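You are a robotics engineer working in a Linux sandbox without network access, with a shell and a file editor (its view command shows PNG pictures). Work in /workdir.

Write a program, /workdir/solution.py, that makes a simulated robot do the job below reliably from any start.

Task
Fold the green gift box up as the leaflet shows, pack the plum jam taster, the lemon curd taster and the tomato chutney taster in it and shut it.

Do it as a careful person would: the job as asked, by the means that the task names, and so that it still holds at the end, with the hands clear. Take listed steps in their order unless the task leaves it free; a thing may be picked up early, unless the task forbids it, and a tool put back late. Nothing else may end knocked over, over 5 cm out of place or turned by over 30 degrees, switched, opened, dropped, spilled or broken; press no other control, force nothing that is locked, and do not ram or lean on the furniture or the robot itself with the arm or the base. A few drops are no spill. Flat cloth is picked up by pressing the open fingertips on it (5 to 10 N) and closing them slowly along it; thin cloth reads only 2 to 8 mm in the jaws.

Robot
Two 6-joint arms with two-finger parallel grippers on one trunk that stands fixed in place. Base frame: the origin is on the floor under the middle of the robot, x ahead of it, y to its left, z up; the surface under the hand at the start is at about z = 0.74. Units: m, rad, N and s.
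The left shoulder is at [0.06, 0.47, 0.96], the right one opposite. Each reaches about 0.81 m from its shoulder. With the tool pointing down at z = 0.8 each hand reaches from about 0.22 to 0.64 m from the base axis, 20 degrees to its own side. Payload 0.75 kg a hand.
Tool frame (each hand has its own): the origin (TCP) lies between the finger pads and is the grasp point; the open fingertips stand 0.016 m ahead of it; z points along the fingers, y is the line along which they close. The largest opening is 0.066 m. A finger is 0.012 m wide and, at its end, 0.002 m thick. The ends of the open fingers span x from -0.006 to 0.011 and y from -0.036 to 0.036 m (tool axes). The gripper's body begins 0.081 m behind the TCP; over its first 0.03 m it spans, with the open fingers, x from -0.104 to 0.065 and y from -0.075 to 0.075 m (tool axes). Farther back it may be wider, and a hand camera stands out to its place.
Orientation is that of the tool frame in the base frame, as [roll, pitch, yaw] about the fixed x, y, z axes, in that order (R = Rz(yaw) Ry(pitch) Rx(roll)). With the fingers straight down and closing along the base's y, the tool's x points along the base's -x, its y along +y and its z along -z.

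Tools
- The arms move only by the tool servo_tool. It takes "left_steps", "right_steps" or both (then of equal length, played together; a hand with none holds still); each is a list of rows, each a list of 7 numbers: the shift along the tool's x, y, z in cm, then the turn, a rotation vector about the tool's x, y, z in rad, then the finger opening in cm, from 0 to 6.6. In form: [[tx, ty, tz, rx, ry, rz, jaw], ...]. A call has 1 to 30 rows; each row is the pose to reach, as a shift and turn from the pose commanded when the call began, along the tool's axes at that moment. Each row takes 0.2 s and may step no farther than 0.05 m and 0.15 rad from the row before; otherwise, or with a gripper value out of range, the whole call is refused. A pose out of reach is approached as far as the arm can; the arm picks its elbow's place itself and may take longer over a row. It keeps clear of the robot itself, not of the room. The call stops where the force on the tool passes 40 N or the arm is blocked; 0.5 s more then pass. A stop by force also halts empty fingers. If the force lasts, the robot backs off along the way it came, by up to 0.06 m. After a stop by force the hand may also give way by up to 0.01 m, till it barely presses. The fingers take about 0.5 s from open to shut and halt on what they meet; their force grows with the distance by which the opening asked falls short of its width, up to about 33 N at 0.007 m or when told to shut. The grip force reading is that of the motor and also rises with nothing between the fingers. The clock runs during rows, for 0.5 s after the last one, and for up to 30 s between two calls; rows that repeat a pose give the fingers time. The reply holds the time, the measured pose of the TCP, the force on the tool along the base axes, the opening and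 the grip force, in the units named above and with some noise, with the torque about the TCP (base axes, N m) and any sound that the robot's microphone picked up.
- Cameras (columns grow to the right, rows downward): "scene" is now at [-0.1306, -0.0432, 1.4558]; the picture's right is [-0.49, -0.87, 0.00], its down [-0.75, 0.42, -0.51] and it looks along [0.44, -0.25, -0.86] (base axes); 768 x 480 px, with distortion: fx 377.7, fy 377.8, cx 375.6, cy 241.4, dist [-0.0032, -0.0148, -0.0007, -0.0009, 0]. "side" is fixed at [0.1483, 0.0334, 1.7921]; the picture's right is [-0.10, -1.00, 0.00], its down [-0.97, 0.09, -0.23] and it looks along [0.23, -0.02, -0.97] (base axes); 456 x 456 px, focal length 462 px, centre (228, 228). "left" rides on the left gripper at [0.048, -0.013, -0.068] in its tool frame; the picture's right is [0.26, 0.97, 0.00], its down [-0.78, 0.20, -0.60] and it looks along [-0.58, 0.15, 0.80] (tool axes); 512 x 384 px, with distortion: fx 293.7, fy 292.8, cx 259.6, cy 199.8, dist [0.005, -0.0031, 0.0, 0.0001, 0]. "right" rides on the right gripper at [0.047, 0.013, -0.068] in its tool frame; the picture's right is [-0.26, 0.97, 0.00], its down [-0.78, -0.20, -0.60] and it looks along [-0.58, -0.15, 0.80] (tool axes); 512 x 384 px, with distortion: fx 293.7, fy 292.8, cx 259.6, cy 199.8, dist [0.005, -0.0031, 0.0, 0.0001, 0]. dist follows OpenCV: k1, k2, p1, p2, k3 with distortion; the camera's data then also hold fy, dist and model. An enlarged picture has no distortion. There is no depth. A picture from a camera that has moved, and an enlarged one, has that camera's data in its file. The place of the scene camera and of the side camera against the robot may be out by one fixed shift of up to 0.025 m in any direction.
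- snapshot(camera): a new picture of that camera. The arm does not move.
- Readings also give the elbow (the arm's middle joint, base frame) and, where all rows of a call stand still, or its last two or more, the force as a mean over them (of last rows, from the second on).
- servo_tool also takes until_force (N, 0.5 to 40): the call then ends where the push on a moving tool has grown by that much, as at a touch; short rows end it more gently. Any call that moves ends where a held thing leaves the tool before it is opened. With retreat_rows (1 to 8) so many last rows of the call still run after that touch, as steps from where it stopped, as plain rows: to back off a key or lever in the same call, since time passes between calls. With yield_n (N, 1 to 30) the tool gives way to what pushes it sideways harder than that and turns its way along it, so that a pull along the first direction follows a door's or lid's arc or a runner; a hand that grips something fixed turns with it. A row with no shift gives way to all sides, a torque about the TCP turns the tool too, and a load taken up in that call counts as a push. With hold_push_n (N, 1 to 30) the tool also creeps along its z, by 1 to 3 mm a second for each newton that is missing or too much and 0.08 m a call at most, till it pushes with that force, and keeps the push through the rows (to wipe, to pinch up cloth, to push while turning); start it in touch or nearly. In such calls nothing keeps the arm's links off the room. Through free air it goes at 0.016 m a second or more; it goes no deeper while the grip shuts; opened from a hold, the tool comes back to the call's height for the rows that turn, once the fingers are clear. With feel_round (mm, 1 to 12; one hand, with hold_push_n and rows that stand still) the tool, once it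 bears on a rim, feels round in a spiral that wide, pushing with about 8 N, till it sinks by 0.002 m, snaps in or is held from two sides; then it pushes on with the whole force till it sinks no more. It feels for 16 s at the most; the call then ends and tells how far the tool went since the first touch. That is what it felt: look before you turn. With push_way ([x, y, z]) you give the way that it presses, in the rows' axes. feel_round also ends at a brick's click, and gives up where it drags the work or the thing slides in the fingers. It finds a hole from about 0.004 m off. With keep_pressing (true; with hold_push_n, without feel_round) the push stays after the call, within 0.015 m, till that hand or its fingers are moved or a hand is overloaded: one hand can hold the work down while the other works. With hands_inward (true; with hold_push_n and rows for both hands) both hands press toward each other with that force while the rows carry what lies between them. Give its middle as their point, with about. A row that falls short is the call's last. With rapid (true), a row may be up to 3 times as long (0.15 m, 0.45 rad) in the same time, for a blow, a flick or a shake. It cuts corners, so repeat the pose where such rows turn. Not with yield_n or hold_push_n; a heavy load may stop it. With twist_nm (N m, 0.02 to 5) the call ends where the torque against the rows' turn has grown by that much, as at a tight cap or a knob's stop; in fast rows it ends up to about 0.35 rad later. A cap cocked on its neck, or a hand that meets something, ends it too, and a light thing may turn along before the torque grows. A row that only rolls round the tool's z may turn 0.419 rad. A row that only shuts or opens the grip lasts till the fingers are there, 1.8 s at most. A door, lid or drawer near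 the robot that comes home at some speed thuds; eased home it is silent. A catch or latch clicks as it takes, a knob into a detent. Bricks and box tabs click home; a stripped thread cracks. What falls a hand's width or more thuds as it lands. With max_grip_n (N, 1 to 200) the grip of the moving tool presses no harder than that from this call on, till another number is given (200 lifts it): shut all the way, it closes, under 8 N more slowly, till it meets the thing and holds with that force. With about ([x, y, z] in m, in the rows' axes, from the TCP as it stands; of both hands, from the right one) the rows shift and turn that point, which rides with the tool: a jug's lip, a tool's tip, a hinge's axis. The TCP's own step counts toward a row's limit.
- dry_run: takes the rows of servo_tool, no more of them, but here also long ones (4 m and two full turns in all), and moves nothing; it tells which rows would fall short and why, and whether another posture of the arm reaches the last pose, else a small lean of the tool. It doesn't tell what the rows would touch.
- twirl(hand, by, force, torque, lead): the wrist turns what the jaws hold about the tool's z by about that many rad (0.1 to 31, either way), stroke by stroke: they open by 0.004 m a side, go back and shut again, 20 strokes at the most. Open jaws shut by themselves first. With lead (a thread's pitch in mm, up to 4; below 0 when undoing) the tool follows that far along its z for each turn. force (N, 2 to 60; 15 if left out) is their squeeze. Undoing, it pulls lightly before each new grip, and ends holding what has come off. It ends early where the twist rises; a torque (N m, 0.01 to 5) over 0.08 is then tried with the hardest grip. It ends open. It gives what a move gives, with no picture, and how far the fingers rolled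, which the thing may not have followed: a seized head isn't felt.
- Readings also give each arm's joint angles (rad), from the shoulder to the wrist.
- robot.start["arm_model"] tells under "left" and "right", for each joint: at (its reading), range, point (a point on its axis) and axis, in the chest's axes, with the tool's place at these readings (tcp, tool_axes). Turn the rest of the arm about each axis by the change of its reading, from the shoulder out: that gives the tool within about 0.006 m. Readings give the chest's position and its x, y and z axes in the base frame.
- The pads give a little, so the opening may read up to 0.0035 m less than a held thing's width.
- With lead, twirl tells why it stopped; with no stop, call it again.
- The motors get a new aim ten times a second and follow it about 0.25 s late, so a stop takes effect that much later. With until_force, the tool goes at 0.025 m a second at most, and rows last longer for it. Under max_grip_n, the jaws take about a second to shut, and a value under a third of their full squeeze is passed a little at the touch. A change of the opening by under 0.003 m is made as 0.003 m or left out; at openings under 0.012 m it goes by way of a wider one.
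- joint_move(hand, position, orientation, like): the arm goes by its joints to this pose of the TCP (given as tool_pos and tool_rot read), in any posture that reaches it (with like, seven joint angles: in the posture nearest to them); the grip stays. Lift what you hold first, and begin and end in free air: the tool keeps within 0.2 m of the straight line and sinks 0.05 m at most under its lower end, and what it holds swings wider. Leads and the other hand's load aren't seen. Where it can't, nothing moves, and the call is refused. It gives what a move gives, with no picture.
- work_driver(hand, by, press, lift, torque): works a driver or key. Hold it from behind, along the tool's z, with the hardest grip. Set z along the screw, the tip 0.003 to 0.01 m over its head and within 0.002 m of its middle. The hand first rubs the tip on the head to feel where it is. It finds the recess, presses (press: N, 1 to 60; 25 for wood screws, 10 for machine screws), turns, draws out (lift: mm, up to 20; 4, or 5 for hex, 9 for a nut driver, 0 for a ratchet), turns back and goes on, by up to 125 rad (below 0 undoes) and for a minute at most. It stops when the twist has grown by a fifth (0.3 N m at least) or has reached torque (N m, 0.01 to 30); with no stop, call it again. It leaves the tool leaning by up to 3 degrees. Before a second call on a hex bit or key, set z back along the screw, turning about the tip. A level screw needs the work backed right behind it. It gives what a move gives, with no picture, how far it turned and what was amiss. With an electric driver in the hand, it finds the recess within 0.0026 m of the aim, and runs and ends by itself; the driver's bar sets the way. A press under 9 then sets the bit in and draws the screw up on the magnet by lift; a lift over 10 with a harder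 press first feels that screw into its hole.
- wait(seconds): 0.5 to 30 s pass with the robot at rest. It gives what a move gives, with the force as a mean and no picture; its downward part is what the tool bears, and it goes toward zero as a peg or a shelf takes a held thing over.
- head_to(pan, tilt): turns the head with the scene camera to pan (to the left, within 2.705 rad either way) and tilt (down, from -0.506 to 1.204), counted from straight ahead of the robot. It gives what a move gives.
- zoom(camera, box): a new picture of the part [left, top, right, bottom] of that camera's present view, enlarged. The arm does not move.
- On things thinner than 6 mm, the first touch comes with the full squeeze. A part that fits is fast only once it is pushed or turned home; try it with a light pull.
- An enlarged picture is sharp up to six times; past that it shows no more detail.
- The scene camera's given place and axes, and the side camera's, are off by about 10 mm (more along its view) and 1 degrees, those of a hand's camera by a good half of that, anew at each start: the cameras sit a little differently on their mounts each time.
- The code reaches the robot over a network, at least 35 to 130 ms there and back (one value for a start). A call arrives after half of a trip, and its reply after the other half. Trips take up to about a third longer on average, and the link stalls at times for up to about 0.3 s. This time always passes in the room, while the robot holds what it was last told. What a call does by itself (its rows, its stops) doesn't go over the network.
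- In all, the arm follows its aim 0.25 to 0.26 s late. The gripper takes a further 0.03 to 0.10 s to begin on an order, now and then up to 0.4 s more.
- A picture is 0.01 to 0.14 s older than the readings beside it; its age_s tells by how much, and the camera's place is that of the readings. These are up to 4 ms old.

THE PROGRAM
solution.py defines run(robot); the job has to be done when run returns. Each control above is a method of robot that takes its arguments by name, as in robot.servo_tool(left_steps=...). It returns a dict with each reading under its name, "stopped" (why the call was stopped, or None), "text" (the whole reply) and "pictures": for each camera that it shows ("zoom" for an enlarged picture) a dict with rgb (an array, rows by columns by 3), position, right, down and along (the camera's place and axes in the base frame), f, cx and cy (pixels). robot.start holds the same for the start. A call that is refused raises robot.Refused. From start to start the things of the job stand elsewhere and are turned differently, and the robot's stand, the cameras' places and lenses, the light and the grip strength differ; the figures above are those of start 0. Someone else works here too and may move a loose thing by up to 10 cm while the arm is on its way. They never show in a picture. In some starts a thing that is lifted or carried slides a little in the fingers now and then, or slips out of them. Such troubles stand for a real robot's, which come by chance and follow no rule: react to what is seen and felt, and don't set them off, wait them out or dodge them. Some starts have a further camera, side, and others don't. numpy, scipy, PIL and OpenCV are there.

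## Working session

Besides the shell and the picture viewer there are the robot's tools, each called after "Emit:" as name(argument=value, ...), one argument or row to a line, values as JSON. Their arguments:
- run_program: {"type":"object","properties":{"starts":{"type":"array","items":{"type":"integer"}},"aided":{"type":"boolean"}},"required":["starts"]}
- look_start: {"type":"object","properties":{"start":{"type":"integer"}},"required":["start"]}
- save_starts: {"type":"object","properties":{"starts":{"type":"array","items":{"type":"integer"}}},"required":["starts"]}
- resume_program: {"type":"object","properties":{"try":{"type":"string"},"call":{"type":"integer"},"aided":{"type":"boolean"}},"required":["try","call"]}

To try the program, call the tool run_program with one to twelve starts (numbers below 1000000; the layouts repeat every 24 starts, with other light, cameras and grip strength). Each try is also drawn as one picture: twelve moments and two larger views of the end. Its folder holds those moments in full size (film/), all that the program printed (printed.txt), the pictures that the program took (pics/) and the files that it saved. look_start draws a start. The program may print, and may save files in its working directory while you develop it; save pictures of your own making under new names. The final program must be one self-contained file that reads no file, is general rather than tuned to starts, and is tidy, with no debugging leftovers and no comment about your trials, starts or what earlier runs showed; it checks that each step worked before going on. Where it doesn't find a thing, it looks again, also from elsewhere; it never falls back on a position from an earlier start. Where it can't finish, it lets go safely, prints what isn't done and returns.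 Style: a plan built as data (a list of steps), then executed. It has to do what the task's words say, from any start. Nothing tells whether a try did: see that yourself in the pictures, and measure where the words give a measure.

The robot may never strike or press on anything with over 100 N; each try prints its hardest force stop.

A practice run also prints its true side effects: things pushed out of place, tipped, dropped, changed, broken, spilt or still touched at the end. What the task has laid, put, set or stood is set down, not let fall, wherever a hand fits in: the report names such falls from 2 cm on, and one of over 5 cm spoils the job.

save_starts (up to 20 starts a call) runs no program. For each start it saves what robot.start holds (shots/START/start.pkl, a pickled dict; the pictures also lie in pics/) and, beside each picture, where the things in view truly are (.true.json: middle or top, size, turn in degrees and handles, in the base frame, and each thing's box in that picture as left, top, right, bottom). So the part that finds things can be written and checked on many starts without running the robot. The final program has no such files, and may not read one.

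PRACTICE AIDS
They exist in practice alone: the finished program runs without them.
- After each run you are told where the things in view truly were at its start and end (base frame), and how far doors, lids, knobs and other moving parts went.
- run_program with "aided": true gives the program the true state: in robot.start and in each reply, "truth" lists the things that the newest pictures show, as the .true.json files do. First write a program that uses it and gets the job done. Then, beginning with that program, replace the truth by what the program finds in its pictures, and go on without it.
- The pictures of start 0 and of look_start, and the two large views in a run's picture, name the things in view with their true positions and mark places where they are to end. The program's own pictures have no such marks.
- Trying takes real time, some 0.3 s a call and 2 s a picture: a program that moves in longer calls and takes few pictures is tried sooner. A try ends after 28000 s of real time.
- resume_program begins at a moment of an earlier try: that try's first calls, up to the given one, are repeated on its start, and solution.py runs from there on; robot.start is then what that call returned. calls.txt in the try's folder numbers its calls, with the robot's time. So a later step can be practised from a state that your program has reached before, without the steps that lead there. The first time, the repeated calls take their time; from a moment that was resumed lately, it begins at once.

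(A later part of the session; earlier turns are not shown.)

```bash
cd /workdir && cat src/p7_job.py
```

```text
# ---------------------------------------------------------------- the work on the table

SIDE = {"left": LEFT, "right": RIGHT}
LEVEL = np.array([1, 1, 0])
JAR_FOOT = TABLE + 4
JAR_POINTS = np.array([(JAR_WIDTH / 2 * r * cosd(a), JAR_WIDTH / 2 * r * sind(a), z)
                       for a in range(0, 360, 20) for r, z in ((1, 5), (1, 22), (1, JAR_HEIGHT), (0.5, JAR_HEIGHT))])


class Job:
    """The robot and what it knows of the table; aims are given in the box's frame."""

    def __init__(self, robot):
        self.rig = Rig(robot)
        self.box, self.jars, self.clutter = None, {}, np.zeros((0, 3))
        self.blanks, self.blank_views = [], []
        self.station = self.hold = None
        self.locked, self.packed = set(), set()
        self.attempt = 0

    def things(self, without=None):
        """Points on the leaflet's foot, the tray and the jars."""
        jars = [JAR_POINTS + foot for name, foot in self.jars.items() if name != without]
        return np.vstack([np.zeros((1, 3)), self.clutter, *jars])

    def expect(self, box):
        self.box = box.changed(angles=dict.fromkeys(self.fixed()[1:], 89.5))
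        self.rig.obstacle = np.vstack([self.box.points(), self.things()])

    def placed(self, aim, at=None):
        B = self.box.pose if at is None else at
        return Aim(B @ aim.pose, aim.jaw, B[:3, :3] @ aim.push)

    def approach(self, hand, aims):
        """Go to the first aim, in a posture that suits them all."""
        self.rig.travel(hand, [self.placed(aim).pose for aim in aims])

    def play(self, hand, aims, pace=30, **options):
        self.rig.move({hand: [self.placed(aim) for aim in aims]}, pace, **options)

    def place(self, hand, aims, pace=30):
        """Go through free air and come to rest exactly at the last aim."""
        self.play(hand, aims, pace, free=True)
        self.rig.settle([hand])

    def firm(self, hand, aims, pace=7, limit=6, ways=1):
        self.rig.follow({hand: [self.placed(aim) for aim in aims]}, pace, limit, ways)

    def dwell(self, seconds=8):
        """Give a crease time to set."""
        self.rig.note(self.rig.robot.wait(seconds=seconds))

    def survey(self, likely=None, trust=100):
        """Look at the box and fit its place and its creases. Some creases may have the angles in likely now,
        or still their old ones; trust is the number of pixels by which the former get the benefit of the doubt."""
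        likely = {name: angle for name, angle in (likely or {}).items() if name not in self.fixed()}
        doubtful, guesses = list(likely), [self.box.changed(angles=likely), self.box][:2 if likely else 1]
        for _ in range(3):
            sighting = Sighting(self.rig.look_at(np.vstack([guess.points() for guess in guesses])), self.rig.balls())
            fits = [(box, sighting.likeness(box) + bonus) for guess, bonus in zip(guesses, (trust, 0))
                    for box, agreement in [sighting.fit(guess, doubtful)]
                    if agreement > 0.3 and apart(guess.pose, box.pose)[0] < 25]
            if fits:
                return self.expect(max(fits, key=lambda fit: fit[1])[0])
            wide = Sighting(self.rig.look_at(self.box.points(), 70), self.rig.balls())
            found = [wide.fit(place, doubtful)[0] for guess in guesses for place in wide.search(guess)]
            guesses = [max(found, key=wide.score)]
            doubtful = [name for name in PANELS if name not in self.fixed()]
        raise Failed("the box does not show clearly")

    def fixed(self):
        """The panels that can't move any more."""
        parts = [f"{hand} {part}" for hand in self.locked for part in ("outer", "top", "inner", "front ear", "back ear")]
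        return ["floor"] + parts + ["front", "back"] * bool(parts)

    def lock(self, hand):
        """A side wall's tabs have clicked home, which squares it, its ears and the walls that bear them."""
        self.locked.add(hand)
        self.expect(self.box)

    def confirm(self):
        """Is the box still where it was?"""
        before = self.box.pose
        self.survey()
        distance, turn = apart(before, self.box.pose)
        if distance > 12 or turn > 0.08:
            raise Failed("the box has been moved")

    def find_jars(self):
        """Look for the loose jars beside the box, in it, then all over the table; those that don't show are forgotten."""
        self.jars, middle = {}, self.box.pose[:2, 3]
        for low, high in (((200, -450), (680, 20)), (middle - 120, middle + 120), ((150, -600), (800, 0)), ((150, -50), (800, 550))):
            missing = [name for name in LABELS if name not in {*self.jars, *self.packed}]
            if missing:
                corners = [(x, y, JAR_FOOT + JAR_HEIGHT) for x, y in itertools.product(*zip(low, high))]
                view = self.rig.look_at(corners, 0)
                found = {name: find_jar(view, name, low, high, JAR_FOOT) for name in missing}
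                self.jars.update({name: foot for name, foot in found.items() if foot is not None})
        self.expect(self.box)

    def clear_view(self, likely=None):
        """Park the hands that hold nothing; likely gives new angles that some creases may have now."""
        if likely:
            self.rig.obstacle = np.vstack([self.box.changed(angles=likely).points(), self.things()])
        for hand in HANDS:
            if self.hold is None or hand != self.hold.hand:
                self.rig.park(hand)

    def take_hold(self, hold):
        if hold is not self.hold:
            self.release()
            if hold is not None:
                hold.take(self)
                self.hold = hold
                self.confirm()

    def release(self):
        hold, self.hold = self.hold, None
        if hold is not None:
            hold.release(self)
            self.rig.park(hold.hand)

    def let_box_go(self):
        if self.hold is not None:
            self.release()
            self.survey()

    def withdraw(self, hand):
        """Open a hand, draw it back along its fingers and park it."""
        arm = self.rig.arms[hand]
        for back, up in ((85, 25), (50, 50), (0, 80)):
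            if np.abs(arm.q - PARKED).max() < 0.1:
                return
            try:
                self.rig.relax(hand)
                here = Aim(arm.pose, min(66, arm.width + (12 if arm.width > 36 else 36)))
                self.rig.move({hand: [here, here, here, drawn_back(here, back), drawn_back(here, back, up)]}, 12)
                break
            except (Failed, self.rig.robot.Refused):
                continue
        self.rig.park(hand)

    def back_off(self):
        """After a mishap: take the working hand away, then the one that holds the box."""
        hold, self.station = self.hold, None
        for hand in HANDS:
            if hold is None or hand != hold.hand:
                self.withdraw(hand)
        try:
            self.release()
        except (Failed, self.rig.robot.Refused):
            self.withdraw(hold.hand)


# ---------------------------------------------------------------- finding the blank and calibrating on it

GAZES = ((340, 50, TABLE), (380, 300, TABLE), (380, -200, TABLE))
VIEWPOINTS = (((-90, 60, 150), 0, 0, 66), ((-60, 90, 110), 30, 40, 66), ((-60, 110, 110), 40, -30, 66),
              ((20, 110, 130), 20, 80, 66), ((-90, 40, 120), 15, -30, 40))


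def find_box(job):
    job.clear_view()
    for gaze in GAZES:
        blank = find_blank(job.rig.turn_head(gaze))
        if blank is not None:
            job.expect(Box(blank))
            job.rig.turn_head(GAZES[0])
            return
    raise Failed("no green blank is in sight")


def hand_views(job, hand):
    """Pictures of the flat blank from one hand in several postures."""
    arm, side, views = job.rig.arms[hand], SIDE[hand], []
    for offset, tilt, roll, jaw in VIEWPOINTS:
        T = hand_pose(job.box.pose[:3, 3] + offset * np.array([1, side, 1]), toward(tilt, -90 * side), V)
        T = T @ pose(spin([0, 0, np.radians(roll * side)]))
        homeward = pose(p=25 * unit((arm.points[0] - T[:3, 3]) * LEVEL))
        for _ in range(12):
            centres, radii = hand_balls(T, jaw)
            if np.min(from_mount(centres) - radii) < 40:
                T = pose(p=(12, 0, 6)) @ T
            elif arm.posture([inv(homeward) @ T, T]) is None:
                T = homeward @ T
        try:
            job.rig.travel(hand, [T])
        except Failed:
            continue
        job.rig.move({hand: [Aim(T, jaw)] * 2}, free=True)
        views.append(job.rig.look(hand))
    if len(views) < 3:
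        raise Failed(f"the {hand} hand can't get over the blank")
    job.rig.park(hand)
    return views


def calibrate_on_blank(job):
    """Learn how the arms and the cameras truly stand, then note what else is on the table."""
    rig = job.rig
    job.survey()
    job.expect(Box(job.box.pose))
    blank, views = job.box.pose, [rig.look_at(job.box.points())]
    before, views[0].rim = fit_blank(views[0], inv(views[0].pose) @ blank)
    for hand, arm in rig.arms.items():
        own = hand_views(job, hand)
        arm.mount = fit_mount(own + [view for earlier in job.blank_views for view in earlier if view.hand == hand])
        for view in own:
            view.pose = arm.true_pose(view.q) @ arm.mount
            guess = Sighting(view).slide(Box(blank), (16, 8, 4))
            view.rim = fit_blank(view, inv(view.pose) @ guess.pose)[1]
        if sum(len(view.rim[0]) > 60 for view in own) < 3:
            raise Failed(f"the {hand} hand's camera does not see the blank")
        views += [view for view in own if len(view.rim[0]) > 60]
    after, rim = fit_blank(rig.look_at(job.box.points()), before)
    if apart(before, after)[0] > 3 or apart(before, after)[1] > 0.015 or len(rim[0]) < 0.7 * len(views[0].rim[0]):
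        raise Failed("the blank has been moved")
    rig.scene_error, blank = calibrate(rig.arms, job.blank_views + [views], job.blanks + [blank])
    job.blanks.append(blank)
    job.blank_views.append(views)
    for arm in rig.arms.values():
        arm.read(rig.reply)
        arm.goal = arm.true_pose(arm.want)
    job.clutter = find_clutter(rig.look_around())
    job.expect(Box(blank))
    job.find_jars()


# ---------------------------------------------------------------- moving the box

def room_for(aims, things):
    """How far a hand stays from things and from the arms' plate at these aims (base frame)."""
    centres, radii = (np.concatenate(part) for part in zip(*(hand_balls(aim.pose, aim.jaw) for aim in aims)))
    return np.min(things.query(centres)[0] - radii), np.min(from_mount(centres) - radii)


def fingers_on_blank(job, hand, to):
    """The aims with which shut fingers can push the flat blank all the way: a function of (share, height, force)."""
    arm, start, things = job.rig.arms[hand], job.box.pose, cKDTree(job.things())
    best = (-np.inf, None)
    for (u, v), roll in itertools.product(((0, 135), (35, 135), (90, 115), (0, 195)), (0, 45, -45, 90, -90)):
        def finger(share, height=0, force=0, place=(u, SIDE[hand] * v, 4), roll=roll):
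            tip = carry(blend(start, to, share), place) + height * UP
            away = (tip - arm.points[0]) * LEVEL
            pointing = toward(np.interp(norm(away), (480, 690), (3, 42)), np.degrees(np.arctan2(away[1], away[0])))
            return fingertip(tip, pointing, spin(pointing * np.radians(roll)) @ np.cross(UP, pointing), 0, push=-force * UP)

        way = [finger(0, 130), finger(0), finger(0.5), finger(1), finger(1, 130)]
        room = min(*room_for(way, things), 10)
        if room > best[0] and arm.posture([aim.pose for aim in way]) is not None:
            best = room, finger
    if best[1] is None:
        raise Failed(f"the {hand} hand can't reach the blank")
    return best[1]


def slide_blank(job, to):
    """Slide the flat blank under the fingertips of both hands."""
    rig, fingers = job.rig, {hand: fingers_on_blank(job, hand, to) for hand in HANDS}

    def both(*stops):
        return {hand: [finger(*stop) for stop in stops] for hand, finger in fingers.items()}

    for hand, way in both((0, 130), (0,), (0.5,), (1,), (1, 130)).items():
        rig.travel(hand, [aim.pose for aim in way])
    job.confirm()
    rig.move(both((0, 130), (0, 8)), free=True)
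    rig.settle(HANDS)
    rig.move(both((0,), (0, 0, 16)), 6)
    rig.follow(both(*((share, 0, 16) for share in (0.25, 0.5, 0.75, 1))), 6, 14, LEVEL)
    rig.move(both((1,), (1, 11), (1, 130)), 20)


def haul(job, to, way_in, afterwards=()):
    """Grip the box with the left hand at the last of three aims, slide it along and let go."""
    start, grip = job.box.pose, with_jaw(way_in[-1], 0)
    job.rig.travel("left", [start @ aim.pose for aim in way_in] + [to @ aim.pose for aim in way_in[::-1]])
    job.confirm()
    job.place("left", way_in[:2])
    job.place("left", way_in[2:], 15)
    job.play("left", [grip] * 3)
    job.rig.follow({"left": [job.placed(grip, blend(start, to, share)) for share in (0.5, 1)]}, 7, 4)
    job.expect(Box(to, job.box.angles))
    if afterwards:
        job.play("left", afterwards, 5)
    job.play("left", way_in[-1:] * 2 + way_in[::-1], 15)


def move_box(job, to):
    """Move the box by the best handle that it has so far."""
    angles = job.box.angles
    if "left" in job.locked:
        at = at_side_wall(LEFT, 40, 30)
        haul(job, to, [drawn_back(at, 80), drawn_back(at, 45), at])
    elif angles["front"] > 60:
        at = at_front_wall(angles["front"], 36)
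        haul(job, to, [drawn_back(at, 35, 80), drawn_back(at, 35), at], [at_front_wall(93, 0)])
    elif angles["back"] > 45:
        beside = at_lid_foot(angles["back"], 44, -70)
        haul(job, to, [drawn_back(beside, 0, 60), beside, at_lid_foot(angles["back"], 44)])
    else:
        slide_blank(job, to)
    job.expect(Box(to, angles))


class Station:
    """Where the box stands for a stage of the work. It may shift to the left, and ahead and round within play,
    to keep the box clear of other things and to leave the right hand room on these ways."""

    def __init__(self, x, y, yaw, ahead=(0,), turns=(0,), ways=()):
        shifts = sorted(itertools.product(ahead, range(0, 49, 8), turns), key=lambda shift: norm(np.multiply(shift, (1, 1, 2))))
        self.places, self.ways = [flat_pose(x + dx, y + dy, yaw + turn) for dx, dy, turn in shifts], ways
        self.place = None

    def choose(self, job):
        things, best = cKDTree(job.things()), (-np.inf, self.places[0])
        for place in self.places:
            ways = [[job.placed(aim, place) for aim in way] for way in self.ways]
            room = min(things.query(Box(place, job.box.angles).points())[0].min(), 12,
                       *(min(np.multiply(room_for(way, things), (1, 0.35)) + (4, 5)) for way in ways))
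            if room > best[0] + 1 and all(job.rig.arms["right"].posture([aim.pose for aim in way]) is not None for way in ways):
                best = room, place
            if best[0] > 11:
                break
        return best[1]

    def bring(self, job):
        if job.station is not self:
            job.let_box_go()
            job.find_jars()
            self.place = self.choose(job)
        for slack in (4 if job.station is self else 1, 1, 1.5, 2):
            distance, turn = apart(job.box.pose, self.place)
            if distance < 7 * slack and turn < 0.05 * slack:
                job.station = self
                return
            job.let_box_go()
            move_box(job, self.place)
            job.clear_view()
            job.survey()
        raise Failed("the box won't go to its place")


# ---------------------------------------------------------------- holding the box

class Pin:
    """Fingertips that press the box's floor onto the table."""

    def __init__(self, hand, place, tilt, azimuth, jaw, roll=0, height=120):
        self.hand, self.height = hand, height
        self.aim = pressing(place, SIDE[hand], tilt, azimuth, jaw, roll)

    def take(self, job):
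        arm, above = job.rig.arms[self.hand], drawn_back(self.aim, 20, self.height)
        job.approach(self.hand, [above, self.aim])
        job.confirm()
        job.place(self.hand, [above, drawn_back(self.aim, 20, self.height - 20)])
        job.place(self.hand, [drawn_back(self.aim, 0, 10)])
        force = 18
        job.play(self.hand, [self.aim, Aim(self.aim.pose, None, -force * UP)], 4)
        for _ in range(3):
            force = np.clip(force + 0.55 * (27 - norm(arm.force)), 10, 28)
            job.play(self.hand, [Aim(self.aim.pose, None, -force * UP)])
            if abs(27 - norm(arm.force)) < 3:
                break

    def release(self, job):
        here = Aim(job.rig.arms[self.hand].goal)
        job.rig.move({self.hand: [here, drawn_back(here, 0, 12), drawn_back(here, 20, self.height)]}, 20)


class LidHold:
    """The left hand holds the back wall upright and presses it down, by the lid's foot."""

    hand = "left"

    def take(self, job):
        angle = job.box.angles["back"]
        beside, at = at_lid_foot(angle, 44, -70), at_lid_foot(angle, 44)
        job.approach("left", [drawn_back(beside, 0, 60), beside, at, at_lid_foot(87, 0)])
        job.confirm()
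        job.place("left", [beside])
        job.place("left", [at], 15)
        job.play("left", [with_jaw(at, 0)] * 3)
        job.firm("left", [at_lid_foot(max(angle, 80), 0, push=-4 * UP), at_lid_foot(87, 0, push=-8 * UP)], ways=LEVEL)
        job.expect(job.box.changed(angles={"back": 87}))

    def release(self, job):
        beside = at_lid_foot(86, 44, -70)
        job.play("left", [at_lid_foot(86, 0)] + [at_lid_foot(86, 44)] * 3 + [beside, drawn_back(beside, 0, 80)])


class FrontHold:
    """A hand grips the finished box's front wall and presses it down."""

    def __init__(self, hand):
        self.hand, self.aim = hand, over_front_wall(SIDE[hand], 30)

    def take(self, job):
        job.approach(self.hand, [drawn_back(self.aim, 70), self.aim])
        job.confirm()
        job.place(self.hand, [drawn_back(self.aim, 35)])
        job.place(self.hand, [self.aim], 12)
        job.play(self.hand, [with_jaw(self.aim, 0)] * 4 + [Aim(self.aim.pose, 0, -14 * UP)])

    def release(self, job):
        job.play(self.hand, [with_jaw(self.aim, 0), self.aim, self.aim, drawn_back(self.aim, 70)], 20)


class TopHold:
    """The right hand presses on top of the right side wall, out of the lid's way."""

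    hand = "right"

    def take(self, job):
        job.approach("right", [drawn_back(on_wall_top(RIGHT, 8), 50), on_wall_top(RIGHT)])
        job.confirm()
        job.place("right", [drawn_back(on_wall_top(RIGHT, 8), 50), on_wall_top(RIGHT, 8)])
        job.play("right", [on_wall_top(RIGHT), on_wall_top(RIGHT, 0, 15)], 3)

    def release(self, job):
        job.play("right", [on_wall_top(RIGHT), on_wall_top(RIGHT, 12), drawn_back(on_wall_top(RIGHT, 100), 20)], 20)
```

```bash
cd /workdir && cat src/p8_steps.py src/p9_plan.py | head -c 29000
```

```text
# ---------------------------------------------------------------- folding

def for_hand(hand, make, rows):
    """Aims made for the left side from rows of arguments, on this hand's side."""
    return [mirrored(make(*row), SIDE[hand]) for row in rows]


def feel_table(job, hand, edge):
    """The height beside a rim at which the fingertip just clears the table."""
    job.place(hand, [edge.at_rim(0, 7, 6)])
    before = np.inf
    for level in (-2, -4.5, -7, -9.5):
        job.play(hand, [edge.at_rim(0, 7, level)], 2)
        height = level + job.rig.miss(hand)[2]
        if before - height < 0.8:
            return height + 0.8
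        before = height
    raise Failed("the finger does not find the table")


def lift_rim(job, hand, edge, top, seconds):
    """Lift a flat panel's rim by friction till it stays off the table, then get under it and bend it up to top."""
    def seat(force):
        job.place(hand, [edge.at_rim(0, 6, level + 3)])
        job.play(hand, [edge.at_rim(0, 5, level)] + [edge.at_rim(0, 0, level, f) for f in (1, force / 2, force)], 1.5)

    squeeze = (5, 6.5, 4, 8)[job.attempt % 4]
    job.approach(hand, [edge.at_rim(0, 7, 120), edge.at_rim(0), edge.behind(14), edge.behind(top)])
    level = feel_table(job, hand, edge)
    seat(squeeze)
    job.play(hand, [edge.at_rim(angle, 0, level, squeeze) for angle in (3, 21)], 0.9, ease=0.008)
    job.dwell(5)
    job.play(hand, [edge.at_rim(12, 0, level, squeeze / 2), edge.at_rim(8, 2, level), edge.at_rim(6, 6, level)], 2, ease=0.004)
    seat(4)
    job.play(hand, [edge.at_rim(4, 0, level - 1, 4), edge.behind(14, squeeze=4), edge.behind(20, squeeze=3)], 1.5, ease=0.008)
    job.play(hand, [edge.behind(angle, squeeze=2) for angle in np.linspace(26, top, 5)], 5)
    job.dwell(seconds)
    off = edge.behind(top / 3, 14)
    job.play(hand, [edge.behind(top - 10), edge.behind(top / 2, 4), off, drawn_back(off, 0, 70)], 8)


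def by_the_ear(wall, slants):
    """Aims that bring a finger under a flat wall's lifted ear, and aims that then pinch the ear and raise the wall."""
    beside = fork(wall, 0, -66, slants[0], -33, 60)
    way_in = [drawn_back(beside, 0, 60), drawn_back(beside, 0, 12), drawn_back(beside, -2, 2)]
    lift = [fork(wall, 0, depth, slants[0], -33, 60) for depth in (-58, -7)] + [fork(wall, 10, -7, slants[1], -35, 20)]
    lift += [fork(wall, 24, -7, slants[2], -31, 0)] * 3
    return way_in, lift + [fork(wall, angle, -7, 17, lean, 0) for angle, lean in ((45, -15), (62, 0), (80, 4), (95, 4))]


def raise_back_wall(job):
    """Lift the back wall by its ear, take it in the jaws and bend it well past upright."""
    def at(*row):
        return fork("back", *row)

    angle = job.box.angles["back"]
    over = [at(a, 20, 17, lean, 0, down) for a, lean, down in (
        (78, 4, 12), (95, 5, 12), (108, 5, 11), (120, 6, 10), (131 + 4 * min(job.attempt, 2), 6, 9))]
    if angle < 50:
        way_in, lift = by_the_ear("back", (0, 4, 12))
        slide = [at(74, -7, 17, 4, 0), at(70, -7, 17, 4, 24), at(70, -7, 17, 4, 24), at(70, 20, 17, 4, 24)]
    else:
        beside = at(angle - 4, -70, 17, 0, 40)
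        way_in, lift, slide = [drawn_back(beside, 0, 90), beside], [], [at(angle - 4, 20, 17, 0, 40)]
    job.approach("left", way_in + lift + slide + over)
    job.place("left", way_in[1:])
    if lift:
        job.play("left", lift, 6)
        job.dwell(2)
    job.play("left", slide + [at(74, 20, 17, 4, 0)] * 4 + over[:1], 7)
    job.expect(job.box.changed(angles={"back": 78}))
    job.release()
    job.firm("left", over[1:], limit=5, ways=LEVEL)
    job.dwell()
    job.play("left", [at(110, 20, 17, 5, 0, 8), at(90, 20, 17, 4, 0, 4), at(80, 20, 17, 3, 0)], 8)
    beside = at(72, -70, 18, 0, 30)
    job.play("left", [at(72, 20, 17, 0, 30)] * 2 + [beside, drawn_back(beside, 0, 90)], 12)


def lift_front_wall(job):
    """Lift the front wall by its ear till it stays half way up."""
    way_in, lift = by_the_ear("front", (-15, -10, 2))
    beside = fork("front", 58, -70, 17, -8, 40)
    way_out = [fork("front", 62, -7, 17, 0, 0)] + [fork("front", 58, -7, 17, -4, 40)] * 2 + [beside, drawn_back(beside, 0, 90)]
    job.approach("left", way_in + lift + way_out)
    job.place("left", way_in[1:])
    job.play("left", lift, 6)
    job.dwell(2)
    job.play("left", way_out, 10)


def raise_front_wall(job):
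    """Push the front wall over from behind, far enough for it to spring back upright."""
    edge, angle = Edge((-56.5, -30), -U, 64, -1), job.box.angles["front"]
    behind = edge.behind(angle - 6, 12)
    job.approach("left", [drawn_back(behind, 0, 90), behind, edge.behind(149)])
    job.place("left", [drawn_back(behind, 0, 90), behind], 15)
    job.play("left", [edge.behind(angle), edge.behind(max(angle, 75))], 5)
    job.firm("left", [edge.behind(a) for a in (95, 115, 135, 142, 149)], limit=10)
    job.dwell()
    off = edge.behind(76, 6)
    job.play("left", [edge.behind(a) for a in (125, 105, 85)] + [off, drawn_back(off, 0, 90)], 10)


def fold_over(job, hand, angle, way):
    """Bend an ear or a wing square with the outer finger, then pinch it flat against its panel so that it stays."""
    job.approach(hand, sum(way.values(), []))
    if angle < 50:
        job.place(hand, way["first"][:1])
        job.play(hand, way["first"][1:], 10)
        job.firm(hand, way["bend"])
        job.dwell(2)
    job.place(hand, way["again"], 15)
    job.firm(hand, way["over"])
    job.dwell()
    job.play(hand, way["out"], 12)


def ear_way(hand, wall):
    stands, depth = (76, -16) if wall == "back" else (82, -19)

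    def aims(*rows):
        return for_hand(hand, lambda more, *rest: at_ear(wall, stands + more, *rest), rows)

    first, out = aims((0, 70, 44, 22, True), (0, 42, 44, 22, True)), aims((8, depth, 44, 8), (4, 62, 44, 12))
    return dict(above=[drawn_back(first[0], 10, 110)], first=first,
                bend=aims((0, 39, 77, -11, True), (0, 32, 89, -23, True), (0, 20, 100, -34, True),
                          (0, 5, 105, -39, True), (0, -10, 104, -38, True)),
                again=aims((0, 60, 104, -38, True), (2, 58, 24, 20)),
                over=aims((2, 20, 24, 20), (3, 2, 28, 20), (5, depth, 26, 14), (8, depth, 12, 1.5)),
                out=out + [drawn_back(out[-1], 10, 110)])


def fold_ear(job, hand, wall):
    fold_over(job, hand, job.box.angles[f"{hand} {wall} ear"], ear_way(hand, wall))


def fold_wing(job, hand):
    def aims(*rows):
        return for_hand(hand, lambda *row: at_wing(job.box.angles, *row), rows)

    first = aims((75, 44, 22), (46, 44, 22))
    fold_over(job, hand, job.box.angles[f"{hand} wing"], dict(
        above=[drawn_back(first[0], 20)], first=first,
        bend=aims((44, 79, -13), (38, 94, -28), (24, 106, -40), (6, 110, -44), (-12, 108, -42)),
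        again=aims((65, 108, -42), (62, 24, 20)),
        over=aims((24, 24, 20), (2, 28, 20), (-24, 26, 14), (-24, 7.5, 1.5)),
        out=aims((-24, 62, 4), (62, 62, 4))))


def side_wall_angles(job, hand):
    """The outer wall's angle, how far the inner wall is rolled against it, and how far it will be under a finger."""
    angles = job.box.angles
    rolled = angles[f"{hand} top"] + angles[f"{hand} inner"]
    return angles[f"{hand} outer"], rolled, np.clip(1.4 * rolled + 11, 28, 70)


def raise_side_wall(job, hand):
    """Lift a side wall from under its rim till it stays half way up."""
    def aims(*rows):
        return for_hand(hand, lambda *row: on_side_wall(*row[:4], 0, *row[4:]), rows)

    _, rolled, bent = side_wall_angles(job, hand)
    rolled = np.clip(rolled, 18, 45)
    first = aims((0, rolled, 14, 42, 0, 24), (0, rolled, 14, 42, 0))
    up = aims((12, (rolled + bent) / 2, 17, 45, 0), (30, bent, 20, 45, 10), (52, bent, 21, 45, 35),
              (72, bent, 21, 45, 55), (85, bent, 21, 45, 58))
    back = aims((60, rolled + 10, 20, 45, 40), (45, rolled, 18, 45, 30, 12))
    job.approach(hand, [drawn_back(first[0], 20, 70)] + first + up)
    job.place(hand, first[:1])
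    job.play(hand, first[1:], 6)
    job.firm(hand, up)
    job.dwell()
    job.play(hand, back + [drawn_back(back[-1], 20, 60)], 10)


def is_locked(job, hand):
    return hand in job.locked


def roll_side_wall(job, hand):
    """Roll a side wall in over the ears, pinch its tabs across the floor and work them down into their slots.
    The finger starts close to the inner crease, so that the stiffer top crease takes its share of the bend."""
    def aims(*rows):
        return for_hand(hand, lambda *row: on_side_wall(*row[:4], 33, *row[4:]), rows)

    def at(*row, **options):
        return at_side_wall(SIDE[hand], *row, **options)

    (outer, rolled, bent), clicks = side_wall_angles(job, hand), job.rig.clicks
    first = aims((min(outer - 3, 80), min(rolled, 45), 26, 45, 30, 14))
    roll = aims(*[row for row in ((58, bent - 12, 30, 45, 35), (76, bent - 10, 46, 45, 40), (90, bent - 4, 49, 45, 40, 0, 2))
                  if row[0] > outer],
                (90, 72, 47, 42, 40, 0, 5), (90, 92, 44, 35, None, 0, 5), (90, 115, 40, 25, None, 0, 5),
                (90, 138, 34, 14, None, 0, 3), (90, 142, 10, 4), (90, 152, 9, 0))
    if rolled > 75:
        first, roll = aims((88, 92, 44, 35, 32, 60)), roll[-5:]
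    if hand not in job.locked:
        job.approach(hand, [drawn_back(first[0], 20, 60)] + first + roll)
        job.place(hand, first)
        for aim in roll:
            job.firm(hand, [aim])
            if norm(job.rig.miss(hand)) > 14:
                raise Failed("the wall does not roll in")
        for _ in range(3):
            for width, jaw in ((28, 28), (22, 20), (16, 10), (11, 3)):
                job.play(hand, [at(18, jaw, middle=95 - width / 2)] * 3, 4)
            job.rig.limit_grip(hand, 6)
            job.dwell(1)
            for height, force in ((16, 4), (13, 8), (10, 12)):
                job.play(hand, [at(height, 3, force)], 2)
            job.play(hand, [at(10, 3)] + [at(10, 20)] * 2)
            job.rig.limit_grip(hand, 200)
            if job.rig.clicks > clicks:
                job.lock(hand)
                break
        job.play(hand, [at(13, 28)] * 2)
    else:
        job.approach(hand, [at(150, 28), at(13, 28)])
        job.place(hand, [at(150, 28)])
    job.place(hand, [at(80, 28), at(80, 4, middle=88)], 15)
    job.play(hand, [at(72, 4, force, 88) for force in (8, 16, 24)], 3)
    job.dwell(2)
    job.play(hand, [at(72, 4, middle=88), at(85, 4), drawn_back(at(85, 4), 60)], 15)
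    if job.rig.clicks > clicks:
        job.lock(hand)


def fold_flap(job):
    """Take the flap in the jaws and bend it well past square."""
    start, peak = job.box.angles["flap"], 135 + 6 * min(job.attempt, 2)
    rest = 0.62 * peak - 6

    def at(angle, jaw):
        return at_flap(job.box.angles, angle, jaw)

    turn = [at(angle, 0) for angle in np.linspace(start, peak, 6)[1:]]
    job.approach("left", [drawn_back(at(start, 30), 50), at(start, 30)] + turn)
    job.place("left", [drawn_back(at(start, 30), 35)])
    job.play("left", [at(start, 30)], 12)
    job.play("left", [at(start, 0)] * 4)
    job.firm("left", turn, 9, 4)
    job.dwell()
    job.play("left", [at(peak - 25, 0), at(rest, 0)], 9)
    job.play("left", [at(rest, 24)] * 3 + [drawn_back(at(rest, 24), 60)], 15)


def shut_lid(job):
    """Bring the lid down by its corner, keeping the flap bent in so that it passes inside the front wall, and press it home."""
    first = with_jaw(over_corner(0, 77, -24), 56)
    way = [over_corner(*row) for row in ((15, 84, -18), (30, 97, -3), (42, 109, 8), (52, 112, 15), (60, 112, 21),
                                         (66, 110, 24), (69, 104, 22, 0, 60), (80, 97, 12, 0, 66), (89, 90, 5, 0, 66))]
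    job.approach("left", [drawn_back(first, 10, 50), first] + way)
    job.place("left", [drawn_back(first, 10, 15)])
    job.play("left", [first], 10)
    job.firm("left", way, 6, 4)
    job.play("left", [over_corner(93, 90, 5, force, 66) for force in (4, 8 + 2 * job.attempt)], 2)
    job.dwell()
    job.play("left", [way[-1], drawn_back(way[-1], 0, 10), drawn_back(way[-1], 0, 80)], 8)
    job.expect(job.box.changed(angles={"flap": 88}))


# ---------------------------------------------------------------- packing

CARRY_HEIGHT = 82
LOOKOUTS = ((400, -150), (400, -350), (560, -350), (560, -150), (480, -20))


def is_packed(job, name):
    return name in job.packed


def grasp_azimuth(job, name, tilt, put):
    """The side from which the right hand can take a jar with most room and then go on to put."""
    arm, foot = job.rig.arms["right"], job.jars[name]
    others = [JAR_POINTS + other for key, other in job.jars.items() if key != name]
    things = cKDTree(np.vstack([job.box.points(), *others]))
    radial, best = np.degrees(np.arctan2(*(foot - arm.points[0])[1::-1])), (-np.inf, None)
    for turn in sorted(range(-180, 90, 10), key=lambda turn: abs(turn + 30)):
        grasp = at_jar(foot, tilt, radial + turn, 58)
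        above = drawn_back(grasp, 0, CARRY_HEIGHT)
        room = min(*room_for([grasp], things), 9)
        if room > best[0] + 0.5 and arm.posture([above.pose, grasp.pose, above.pose, put.pose]) is not None:
            best = room, radial + turn
    if best[0] < -4:
        raise Failed(f"the right hand can't get at the {name}")
    return best[1]


def seek_jar(job, name):
    """Look for a jar with the head's camera and, if that doesn't show it, with the right hand's."""
    job.find_jars()
    for spot in LOOKOUTS:
        if name in job.jars:
            return
        job.rig.travel("right", [hand_pose(np.array([spot[0] - 110, spot[1], TABLE + 230]), -UP, V)])
        foot = find_jar(job.rig.look("right"), name, np.subtract(spot, 160), np.add(spot, 160), JAR_FOOT)
        if foot is not None:
            job.jars[name] = foot
    if name not in job.jars:
        raise Failed(f"the {name} is not in sight")


def holds_jar(arm):
    return abs(arm.width - JAR_WIDTH + 2) < 3


def grasp_jar(job, name, take):
    """Come down on a jar under the eye of the hand's camera and shut the jaws on its lid."""
    rig = job.rig
    for height in (70, 35):
        rig.move({"right": [take(58, height)] * 2}, free=True)
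        rig.settle(["right"])
        foot = find_jar(rig.look("right"), name, job.jars[name][:2] - 45, job.jars[name][:2] + 45, JAR_FOOT)
        if foot is None or (height < 50 and norm(foot - job.jars[name]) > 10):
            raise Failed(f"the {name} is not under the hand")
        job.jars[name] = foot
    rig.move({"right": [take(58, 22), take(58, 0)]}, 12, free=True)
    rig.settle(["right"])
    rig.move({"right": [take(30, 0)] * 4})
    if not holds_jar(rig.arms["right"]):
        raise Failed(f"the {name} is not in the jaws")


def set_jar_down(rig, at):
    """Lower the held jar from above a place, let go and draw the hand up; at gives the aims there."""
    for height, pace in ((50, 15), (7, 10)):
        rig.move({"right": [at(30, height)]}, pace, free=True, holding=True)
        rig.settle(["right"])
    rig.move({"right": [at(30, -1.5)]}, 3, holding=True)
    rig.move({"right": [at(50, -1)] * 3})
    rig.move({"right": [at(50, 20)] + [drawn_back(at(50, 20), 20, 50)] * 3}, 12)


def carry_jar(job, name, place, tilt):
    """Bring a jar to its place, or back to where it stood if the way turns out to be barred."""
    rig, arm = job.rig, job.rig.arms["right"]

    def put(jaw, up):
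        return job.placed(drawn_back(at_jar(np.array([*place, CARD]), tilt, 0, jaw), 0, up))

    def take(jaw, up):
        return drawn_back(at_jar(job.jars[name], tilt, azimuth, jaw), 0, up)

    azimuth = grasp_azimuth(job, name, tilt, put(30, CARRY_HEIGHT))
    rig.travel("right", [aim.pose for aim in (take(58, 90), take(58, 0), take(58, 90), put(30, CARRY_HEIGHT), put(30, 0))])
    grasp_jar(job, name, take)
    try:
        rig.move({"right": [take(30, 20), take(30, CARRY_HEIGHT)]}, 15, holding=True)
        rig.move({"right": [put(30, CARRY_HEIGHT)]}, 25, holding=True)
        job.confirm()
        set_jar_down(rig, put)
    except Failed:
        if holds_jar(arm):
            up = drawn_back(Aim(arm.pose, 30), 0, take(30, CARRY_HEIGHT).pose[2, 3] - arm.pose[2, 3])
            rig.move({"right": [up, take(30, CARRY_HEIGHT)]}, 20, holding=True)
            set_jar_down(rig, take)
        raise


def pack_jar(job, name, place, tilt):
    """Stand a jar at a place on the box's floor; tilt keeps the hand clear of the lid."""
    def is_there(foot):
        return foot is not None and norm(foot - carry(job.box.pose, (*place, CARD))) < 9

    job.survey()
    seek_jar(job, name)
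    foot = job.jars[name]
    if not is_there(foot):
        carry_jar(job, name, place, tilt)
        middle = job.box.pose[:2, 3]
        foot = find_jar(job.rig.look("right"), name, middle - 80, middle + 80, TABLE + CARD)
    if is_there(foot):
        job.packed.add(name)
        del job.jars[name]
    job.clear_view()


# ---------------------------------------------------------------- the plan

class Step:
    """An action, with where the box stands and how it is held for it. It is done when the creases in gives
    together fall short of their usual angles by less than slack, and check, if there is one, agrees."""

    def __init__(self, text, action, arguments=(), station=None, hold=None, gives=None, slack=12, check=None):
        self.text, self.action, self.arguments = text, action, arguments
        self.station, self.hold = station, hold
        self.gives, self.slack, self.check = gives or {}, slack, check
        self.failures = 0

    def has_result(self, job):
        short = sum(usual - job.box.angles[name] for name, usual in self.gives.items())
        return short < self.slack and (self.check is None or self.check(job, self.arguments[0]))

    def perform(self, job):
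        job.attempt = self.failures
        if self.station:
            self.station.bring(job)
            job.take_hold(self.hold)
        self.action(job, *self.arguments)
        if self.gives:
            job.clear_view(self.gives)
            job.survey(self.gives)
        if not self.has_result(job):
            found = [f"the {name} crease stands at {job.box.angles[name]:.0f} degrees" for name in self.gives]
            raise Failed(", ".join(found) or "it is not where it should be")


def ear_step(hand, wall, station, hold):
    return Step(f"fold the {hand} {wall} ear in", fold_ear, (hand, wall), station, hold, {f"{hand} {wall} ear": 88}, 14)


def side_wall_steps(hand, station, hold, rolling_station, rolling_hold):
    outer, top, inner = (f"{hand} {part}" for part in ("outer", "top", "inner"))
    return [
        Step(f"lift the rim of the {hand} side wall", lift_rim, (hand, side_edge(SIDE[hand]), 60, 3), station, hold,
             {inner: 8, top: 8, outer: 0}, 8),
        Step(f"raise the {hand} side wall", raise_side_wall, (hand,), station, hold, {outer: 48}, 18),
        Step(f"roll the {hand} side wall in", roll_side_wall, (hand,), rolling_station, rolling_hold,
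             {outer: 90, top: 90, inner: 90}, 40, is_locked),
    ]


def pack_step(name, place, tilt, station):
    return Step(f"pack the {name}", pack_jar, (name, place, tilt), station, check=is_packed)


def make_plan():
    for_back = Station(340, 225, 0, ahead=range(-80, 1, 8))
    for_front = Station(380, 222, -2)
    for_right_ears = Station(365, 222, -9, ahead=range(-20, 31, 10), turns=range(-12, 9, 4), ways=[
        sum(ear_way("right", "front").values(), []), sum(ear_way("right", "back").values(), []),
        [side_edge(RIGHT).at_rim(0, 7), side_edge(RIGHT).behind(62)],
        for_hand("right", on_side_wall, [(0, 20, 14, 42, 0, 0, gap) for gap in (24, 0)])])
    for_sides = Station(335, 120, 0)
    for_jars = Station(345, 105, 40)
    for_lid = Station(340, 100, 0)
    back_pin = Pin("right", (12, -50), 42, 52, 60)
    front_pin = Pin("right", (28, -70), 48, 84, 16)
    left_pin = Pin("left", (-5, 30), 25, 90, 40)
    inner_pin = Pin("right", (-10, -25), 18, 70, 6, roll=165, height=190)
    right_grip = FrontHold("right")
    return [
        Step("find the blank", find_box),
        Step("calibrate the arms on the blank", calibrate_on_blank),
        Step("slide the blank into place and calibrate there", calibrate_on_blank, (), for_back),
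        Step("lift the left back ear", lift_rim, ("left", Edge((85, 90), V, 51.5, 1), 46, 1), for_back, back_pin,
             {"left back ear": 19, "back": 0}, 10),
        Step("raise the back wall", raise_back_wall, (), for_back, back_pin, {"back": 73}, 9),
        Step("lift the left front ear", lift_rim, ("left", Edge((-85, 90), V, 51.5, 1), 46, 1), for_front, front_pin,
             {"left front ear": 19, "front": 0}, 10),
        Step("lift the front wall", lift_front_wall, (), for_front, front_pin, {"front": 52, "left front ear": 8}, 28),
        Step("raise the front wall", raise_front_wall, (), for_front, front_pin, {"front": 87}, 13),
        ear_step("left", "front", for_front, front_pin),
        ear_step("left", "back", for_front, front_pin),
        ear_step("right", "front", for_right_ears, left_pin),
        ear_step("right", "back", for_right_ears, left_pin),
        *side_wall_steps("right", for_right_ears, left_pin, for_sides, LidHold()),
        *side_wall_steps("left", for_sides, inner_pin, for_sides, inner_pin),
        pack_step("plum jam", (24, 0), 27, for_jars),
        pack_step("lemon curd", (-15, 31), 17, for_jars),
        pack_step("tomato chutney", (-15, -31), 17, for_jars),
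        Step("fold the flap", fold_flap, (), for_lid, right_grip, {"flap": 78}, 10),
        Step("fold the left wing", fold_wing, ("left",), for_lid, right_grip, {"left wing": 98}),
        Step("fold the right wing", fold_wing, ("right",), for_lid, FrontHold("left"), {"right wing": 98}),
        Step("shut the lid", shut_lid, (), for_lid, TopHold(), {"lid": 94}, 2.5),
        Step("take the hands away", Job.release),
    ]


def recover(job, plan, index):
    """After a failed step: clear the hands, see how things stand and give the step to go on with."""
    job.back_off()
    if plan[index].station is None:
        return index
    before, step = plan[index - 1:index + 1]
    job.survey({name: job.box.angles[name] for name in before.gives} | step.gives, -100)
    if not before.has_result(job):
        return index - 1
    return index + bool(step.gives and step.has_result(job))


def execute(job, plan, attempts=4):
    """Do the steps in turn, each till it has worked; gives those that are left undone."""
    index, troubles = 0, (Failed, job.rig.robot.Refused)
    while index < len(plan) and plan[index].failures < attempts:
        try:
            plan[index].perform(job)
            index += 1
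        except troubles as trouble:
            print(f"Could not {plan[index].text}: {trouble}.")
            plan[index].failures += 1
            try:
                index = recover(job, plan, index)
            except troubles as further:
                print(f"Could not recover: {further}.")
    return plan[index:]


def run(robot):
    undone = execute(Job(robot), make_plan())
    print("Not done: " + "; ".join(step.text for step in undone) if undone else "The box is packed and shut.")
```

```bash
cd /workdir && cat src/p9_plan.py
```

```text
# ---------------------------------------------------------------- the plan

class Step:
    """An action, with where the box stands and how it is held for it. It is done when the creases in gives
    together fall short of their usual angles by less than slack, and check, if there is one, agrees."""

    def __init__(self, text, action, arguments=(), station=None, hold=None, gives=None, slack=12, check=None):
        self.text, self.action, self.arguments = text, action, arguments
        self.station, self.hold = station, hold
        self.gives, self.slack, self.check = gives or {}, slack, check
        self.failures = 0

    def has_result(self, job):
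        short = sum(usual - job.box.angles[name] for name, usual in self.gives.items())
        return short < self.slack and (self.check is None or self.check(job, self.arguments[0]))

    def perform(self, job):
        job.attempt = self.failures
        if self.station:
            self.station.bring(job)
            job.take_hold(self.hold)
        self.action(job, *self.arguments)
        if self.gives:
            job.clear_view(self.gives)
            job.survey(self.gives)
        if not self.has_result(job):
            found = [f"the {name} crease stands at {job.box.angles[name]:.0f} degrees" for name in self.gives]
            raise Failed(", ".join(found) or "it is not where it should be")


def ear_step(hand, wall, station, hold):
    return Step(f"fold the {hand} {wall} ear in", fold_ear, (hand, wall), station, hold, {f"{hand} {wall} ear": 88}, 14)


def side_wall_steps(hand, station, hold, rolling_station, rolling_hold):
    outer, top, inner = (f"{hand} {part}" for part in ("outer", "top", "inner"))
    return [
        Step(f"lift the rim of the {hand} side wall", lift_rim, (hand, side_edge(SIDE[hand]), 60, 3), station, hold,
             {inner: 8, top: 8, outer: 0}, 8),
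        Step(f"raise the {hand} side wall", raise_side_wall, (hand,), station, hold, {outer: 48}, 18),
        Step(f"roll the {hand} side wall in", roll_side_wall, (hand,), rolling_station, rolling_hold,
             {outer: 90, top: 90, inner: 90}, 40, is_locked),
    ]


def pack_step(name, place, tilt, station):
    return Step(f"pack the {name}", pack_jar, (name, place, tilt), station, check=is_packed)


def make_plan():
    for_back = Station(340, 225, 0, ahead=range(-80, 1, 8))
    for_front = Station(380, 222, -2)
    for_right_ears = Station(365, 222, -9, ahead=range(-20, 31, 10), turns=range(-12, 9, 4), ways=[
        sum(ear_way("right", "front").values(), []), sum(ear_way("right", "back").values(), []),
        [side_edge(RIGHT).at_rim(0, 7), side_edge(RIGHT).behind(62)],
        for_hand("right", on_side_wall, [(0, 20, 14, 42, 0, 0, gap) for gap in (24, 0)])])
    for_sides = Station(335, 120, 0)
    for_jars = Station(345, 105, 40)
    for_lid = Station(340, 100, 0)
    back_pin = Pin("right", (12, -50), 42, 52, 60)
    front_pin = Pin("right", (28, -70), 48, 84, 16)
    left_pin = Pin("left", (-5, 30), 25, 90, 40)
    inner_pin = Pin("right", (-10, -25), 18, 70, 6, roll=165, height=190)
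    right_grip = FrontHold("right")
    return [
        Step("find the blank", find_box),
        Step("calibrate the arms on the blank", calibrate_on_blank),
        Step("slide the blank into place and calibrate there", calibrate_on_blank, (), for_back),
        Step("lift the left back ear", lift_rim, ("left", Edge((85, 90), V, 51.5, 1), 46, 1), for_back, back_pin,
             {"left back ear": 19, "back": 0}, 10),
        Step("raise the back wall", raise_back_wall, (), for_back, back_pin, {"back": 73}, 9),
        Step("lift the left front ear", lift_rim, ("left", Edge((-85, 90), V, 51.5, 1), 46, 1), for_front, front_pin,
             {"left front ear": 19, "front": 0}, 10),
        Step("lift the front wall", lift_front_wall, (), for_front, front_pin, {"front": 52, "left front ear": 8}, 28),
        Step("raise the front wall", raise_front_wall, (), for_front, front_pin, {"front": 87}, 13),
        ear_step("left", "front", for_front, front_pin),
        ear_step("left", "back", for_front, front_pin),
        ear_step("right", "front", for_right_ears, left_pin),
        ear_step("right", "back", for_right_ears, left_pin),
        *side_wall_steps("right", for_right_ears, left_pin, for_sides, LidHold()),
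        *side_wall_steps("left", for_sides, inner_pin, for_sides, inner_pin),
        pack_step("plum jam", (24, 0), 27, for_jars),
        pack_step("lemon curd", (-15, 31), 17, for_jars),
        pack_step("tomato chutney", (-15, -31), 17, for_jars),
        Step("fold the flap", fold_flap, (), for_lid, right_grip, {"flap": 78}, 10),
        Step("fold the left wing", fold_wing, ("left",), for_lid, right_grip, {"left wing": 98}),
        Step("fold the right wing", fold_wing, ("right",), for_lid, FrontHold("left"), {"right wing": 98}),
        Step("shut the lid", shut_lid, (), for_lid, TopHold(), {"lid": 94}, 2.5),
        Step("take the hands away", Job.release),
    ]


def recover(job, plan, index):
    """After a failed step: clear the hands, see how things stand and give the step to go on with."""
    job.back_off()
    if plan[index].station is None:
        return index
    before, step = plan[index - 1:index + 1]
    job.survey({name: job.box.angles[name] for name in before.gives} | step.gives, -100)
    if not before.has_result(job):
        return index - 1
    return index + bool(step.gives and step.has_result(job))


def execute(job, plan, attempts=4):
    """Do the steps in turn, each till it has worked; gives those that are left undone."""
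    index, troubles = 0, (Failed, job.rig.robot.Refused)
    while index < len(plan) and plan[index].failures < attempts:
        try:
            plan[index].perform(job)
            index += 1
        except troubles as trouble:
            print(f"Could not {plan[index].text}: {trouble}.")
            plan[index].failures += 1
            try:
                index = recover(job, plan, index)
            except troubles as further:
                print(f"Could not recover: {further}.")
    return plan[index:]


def run(robot):
    undone = execute(Job(robot), make_plan())
    print("Not done: " + "; ".join(step.text for step in undone) if undone else "The box is packed and shut.")
```

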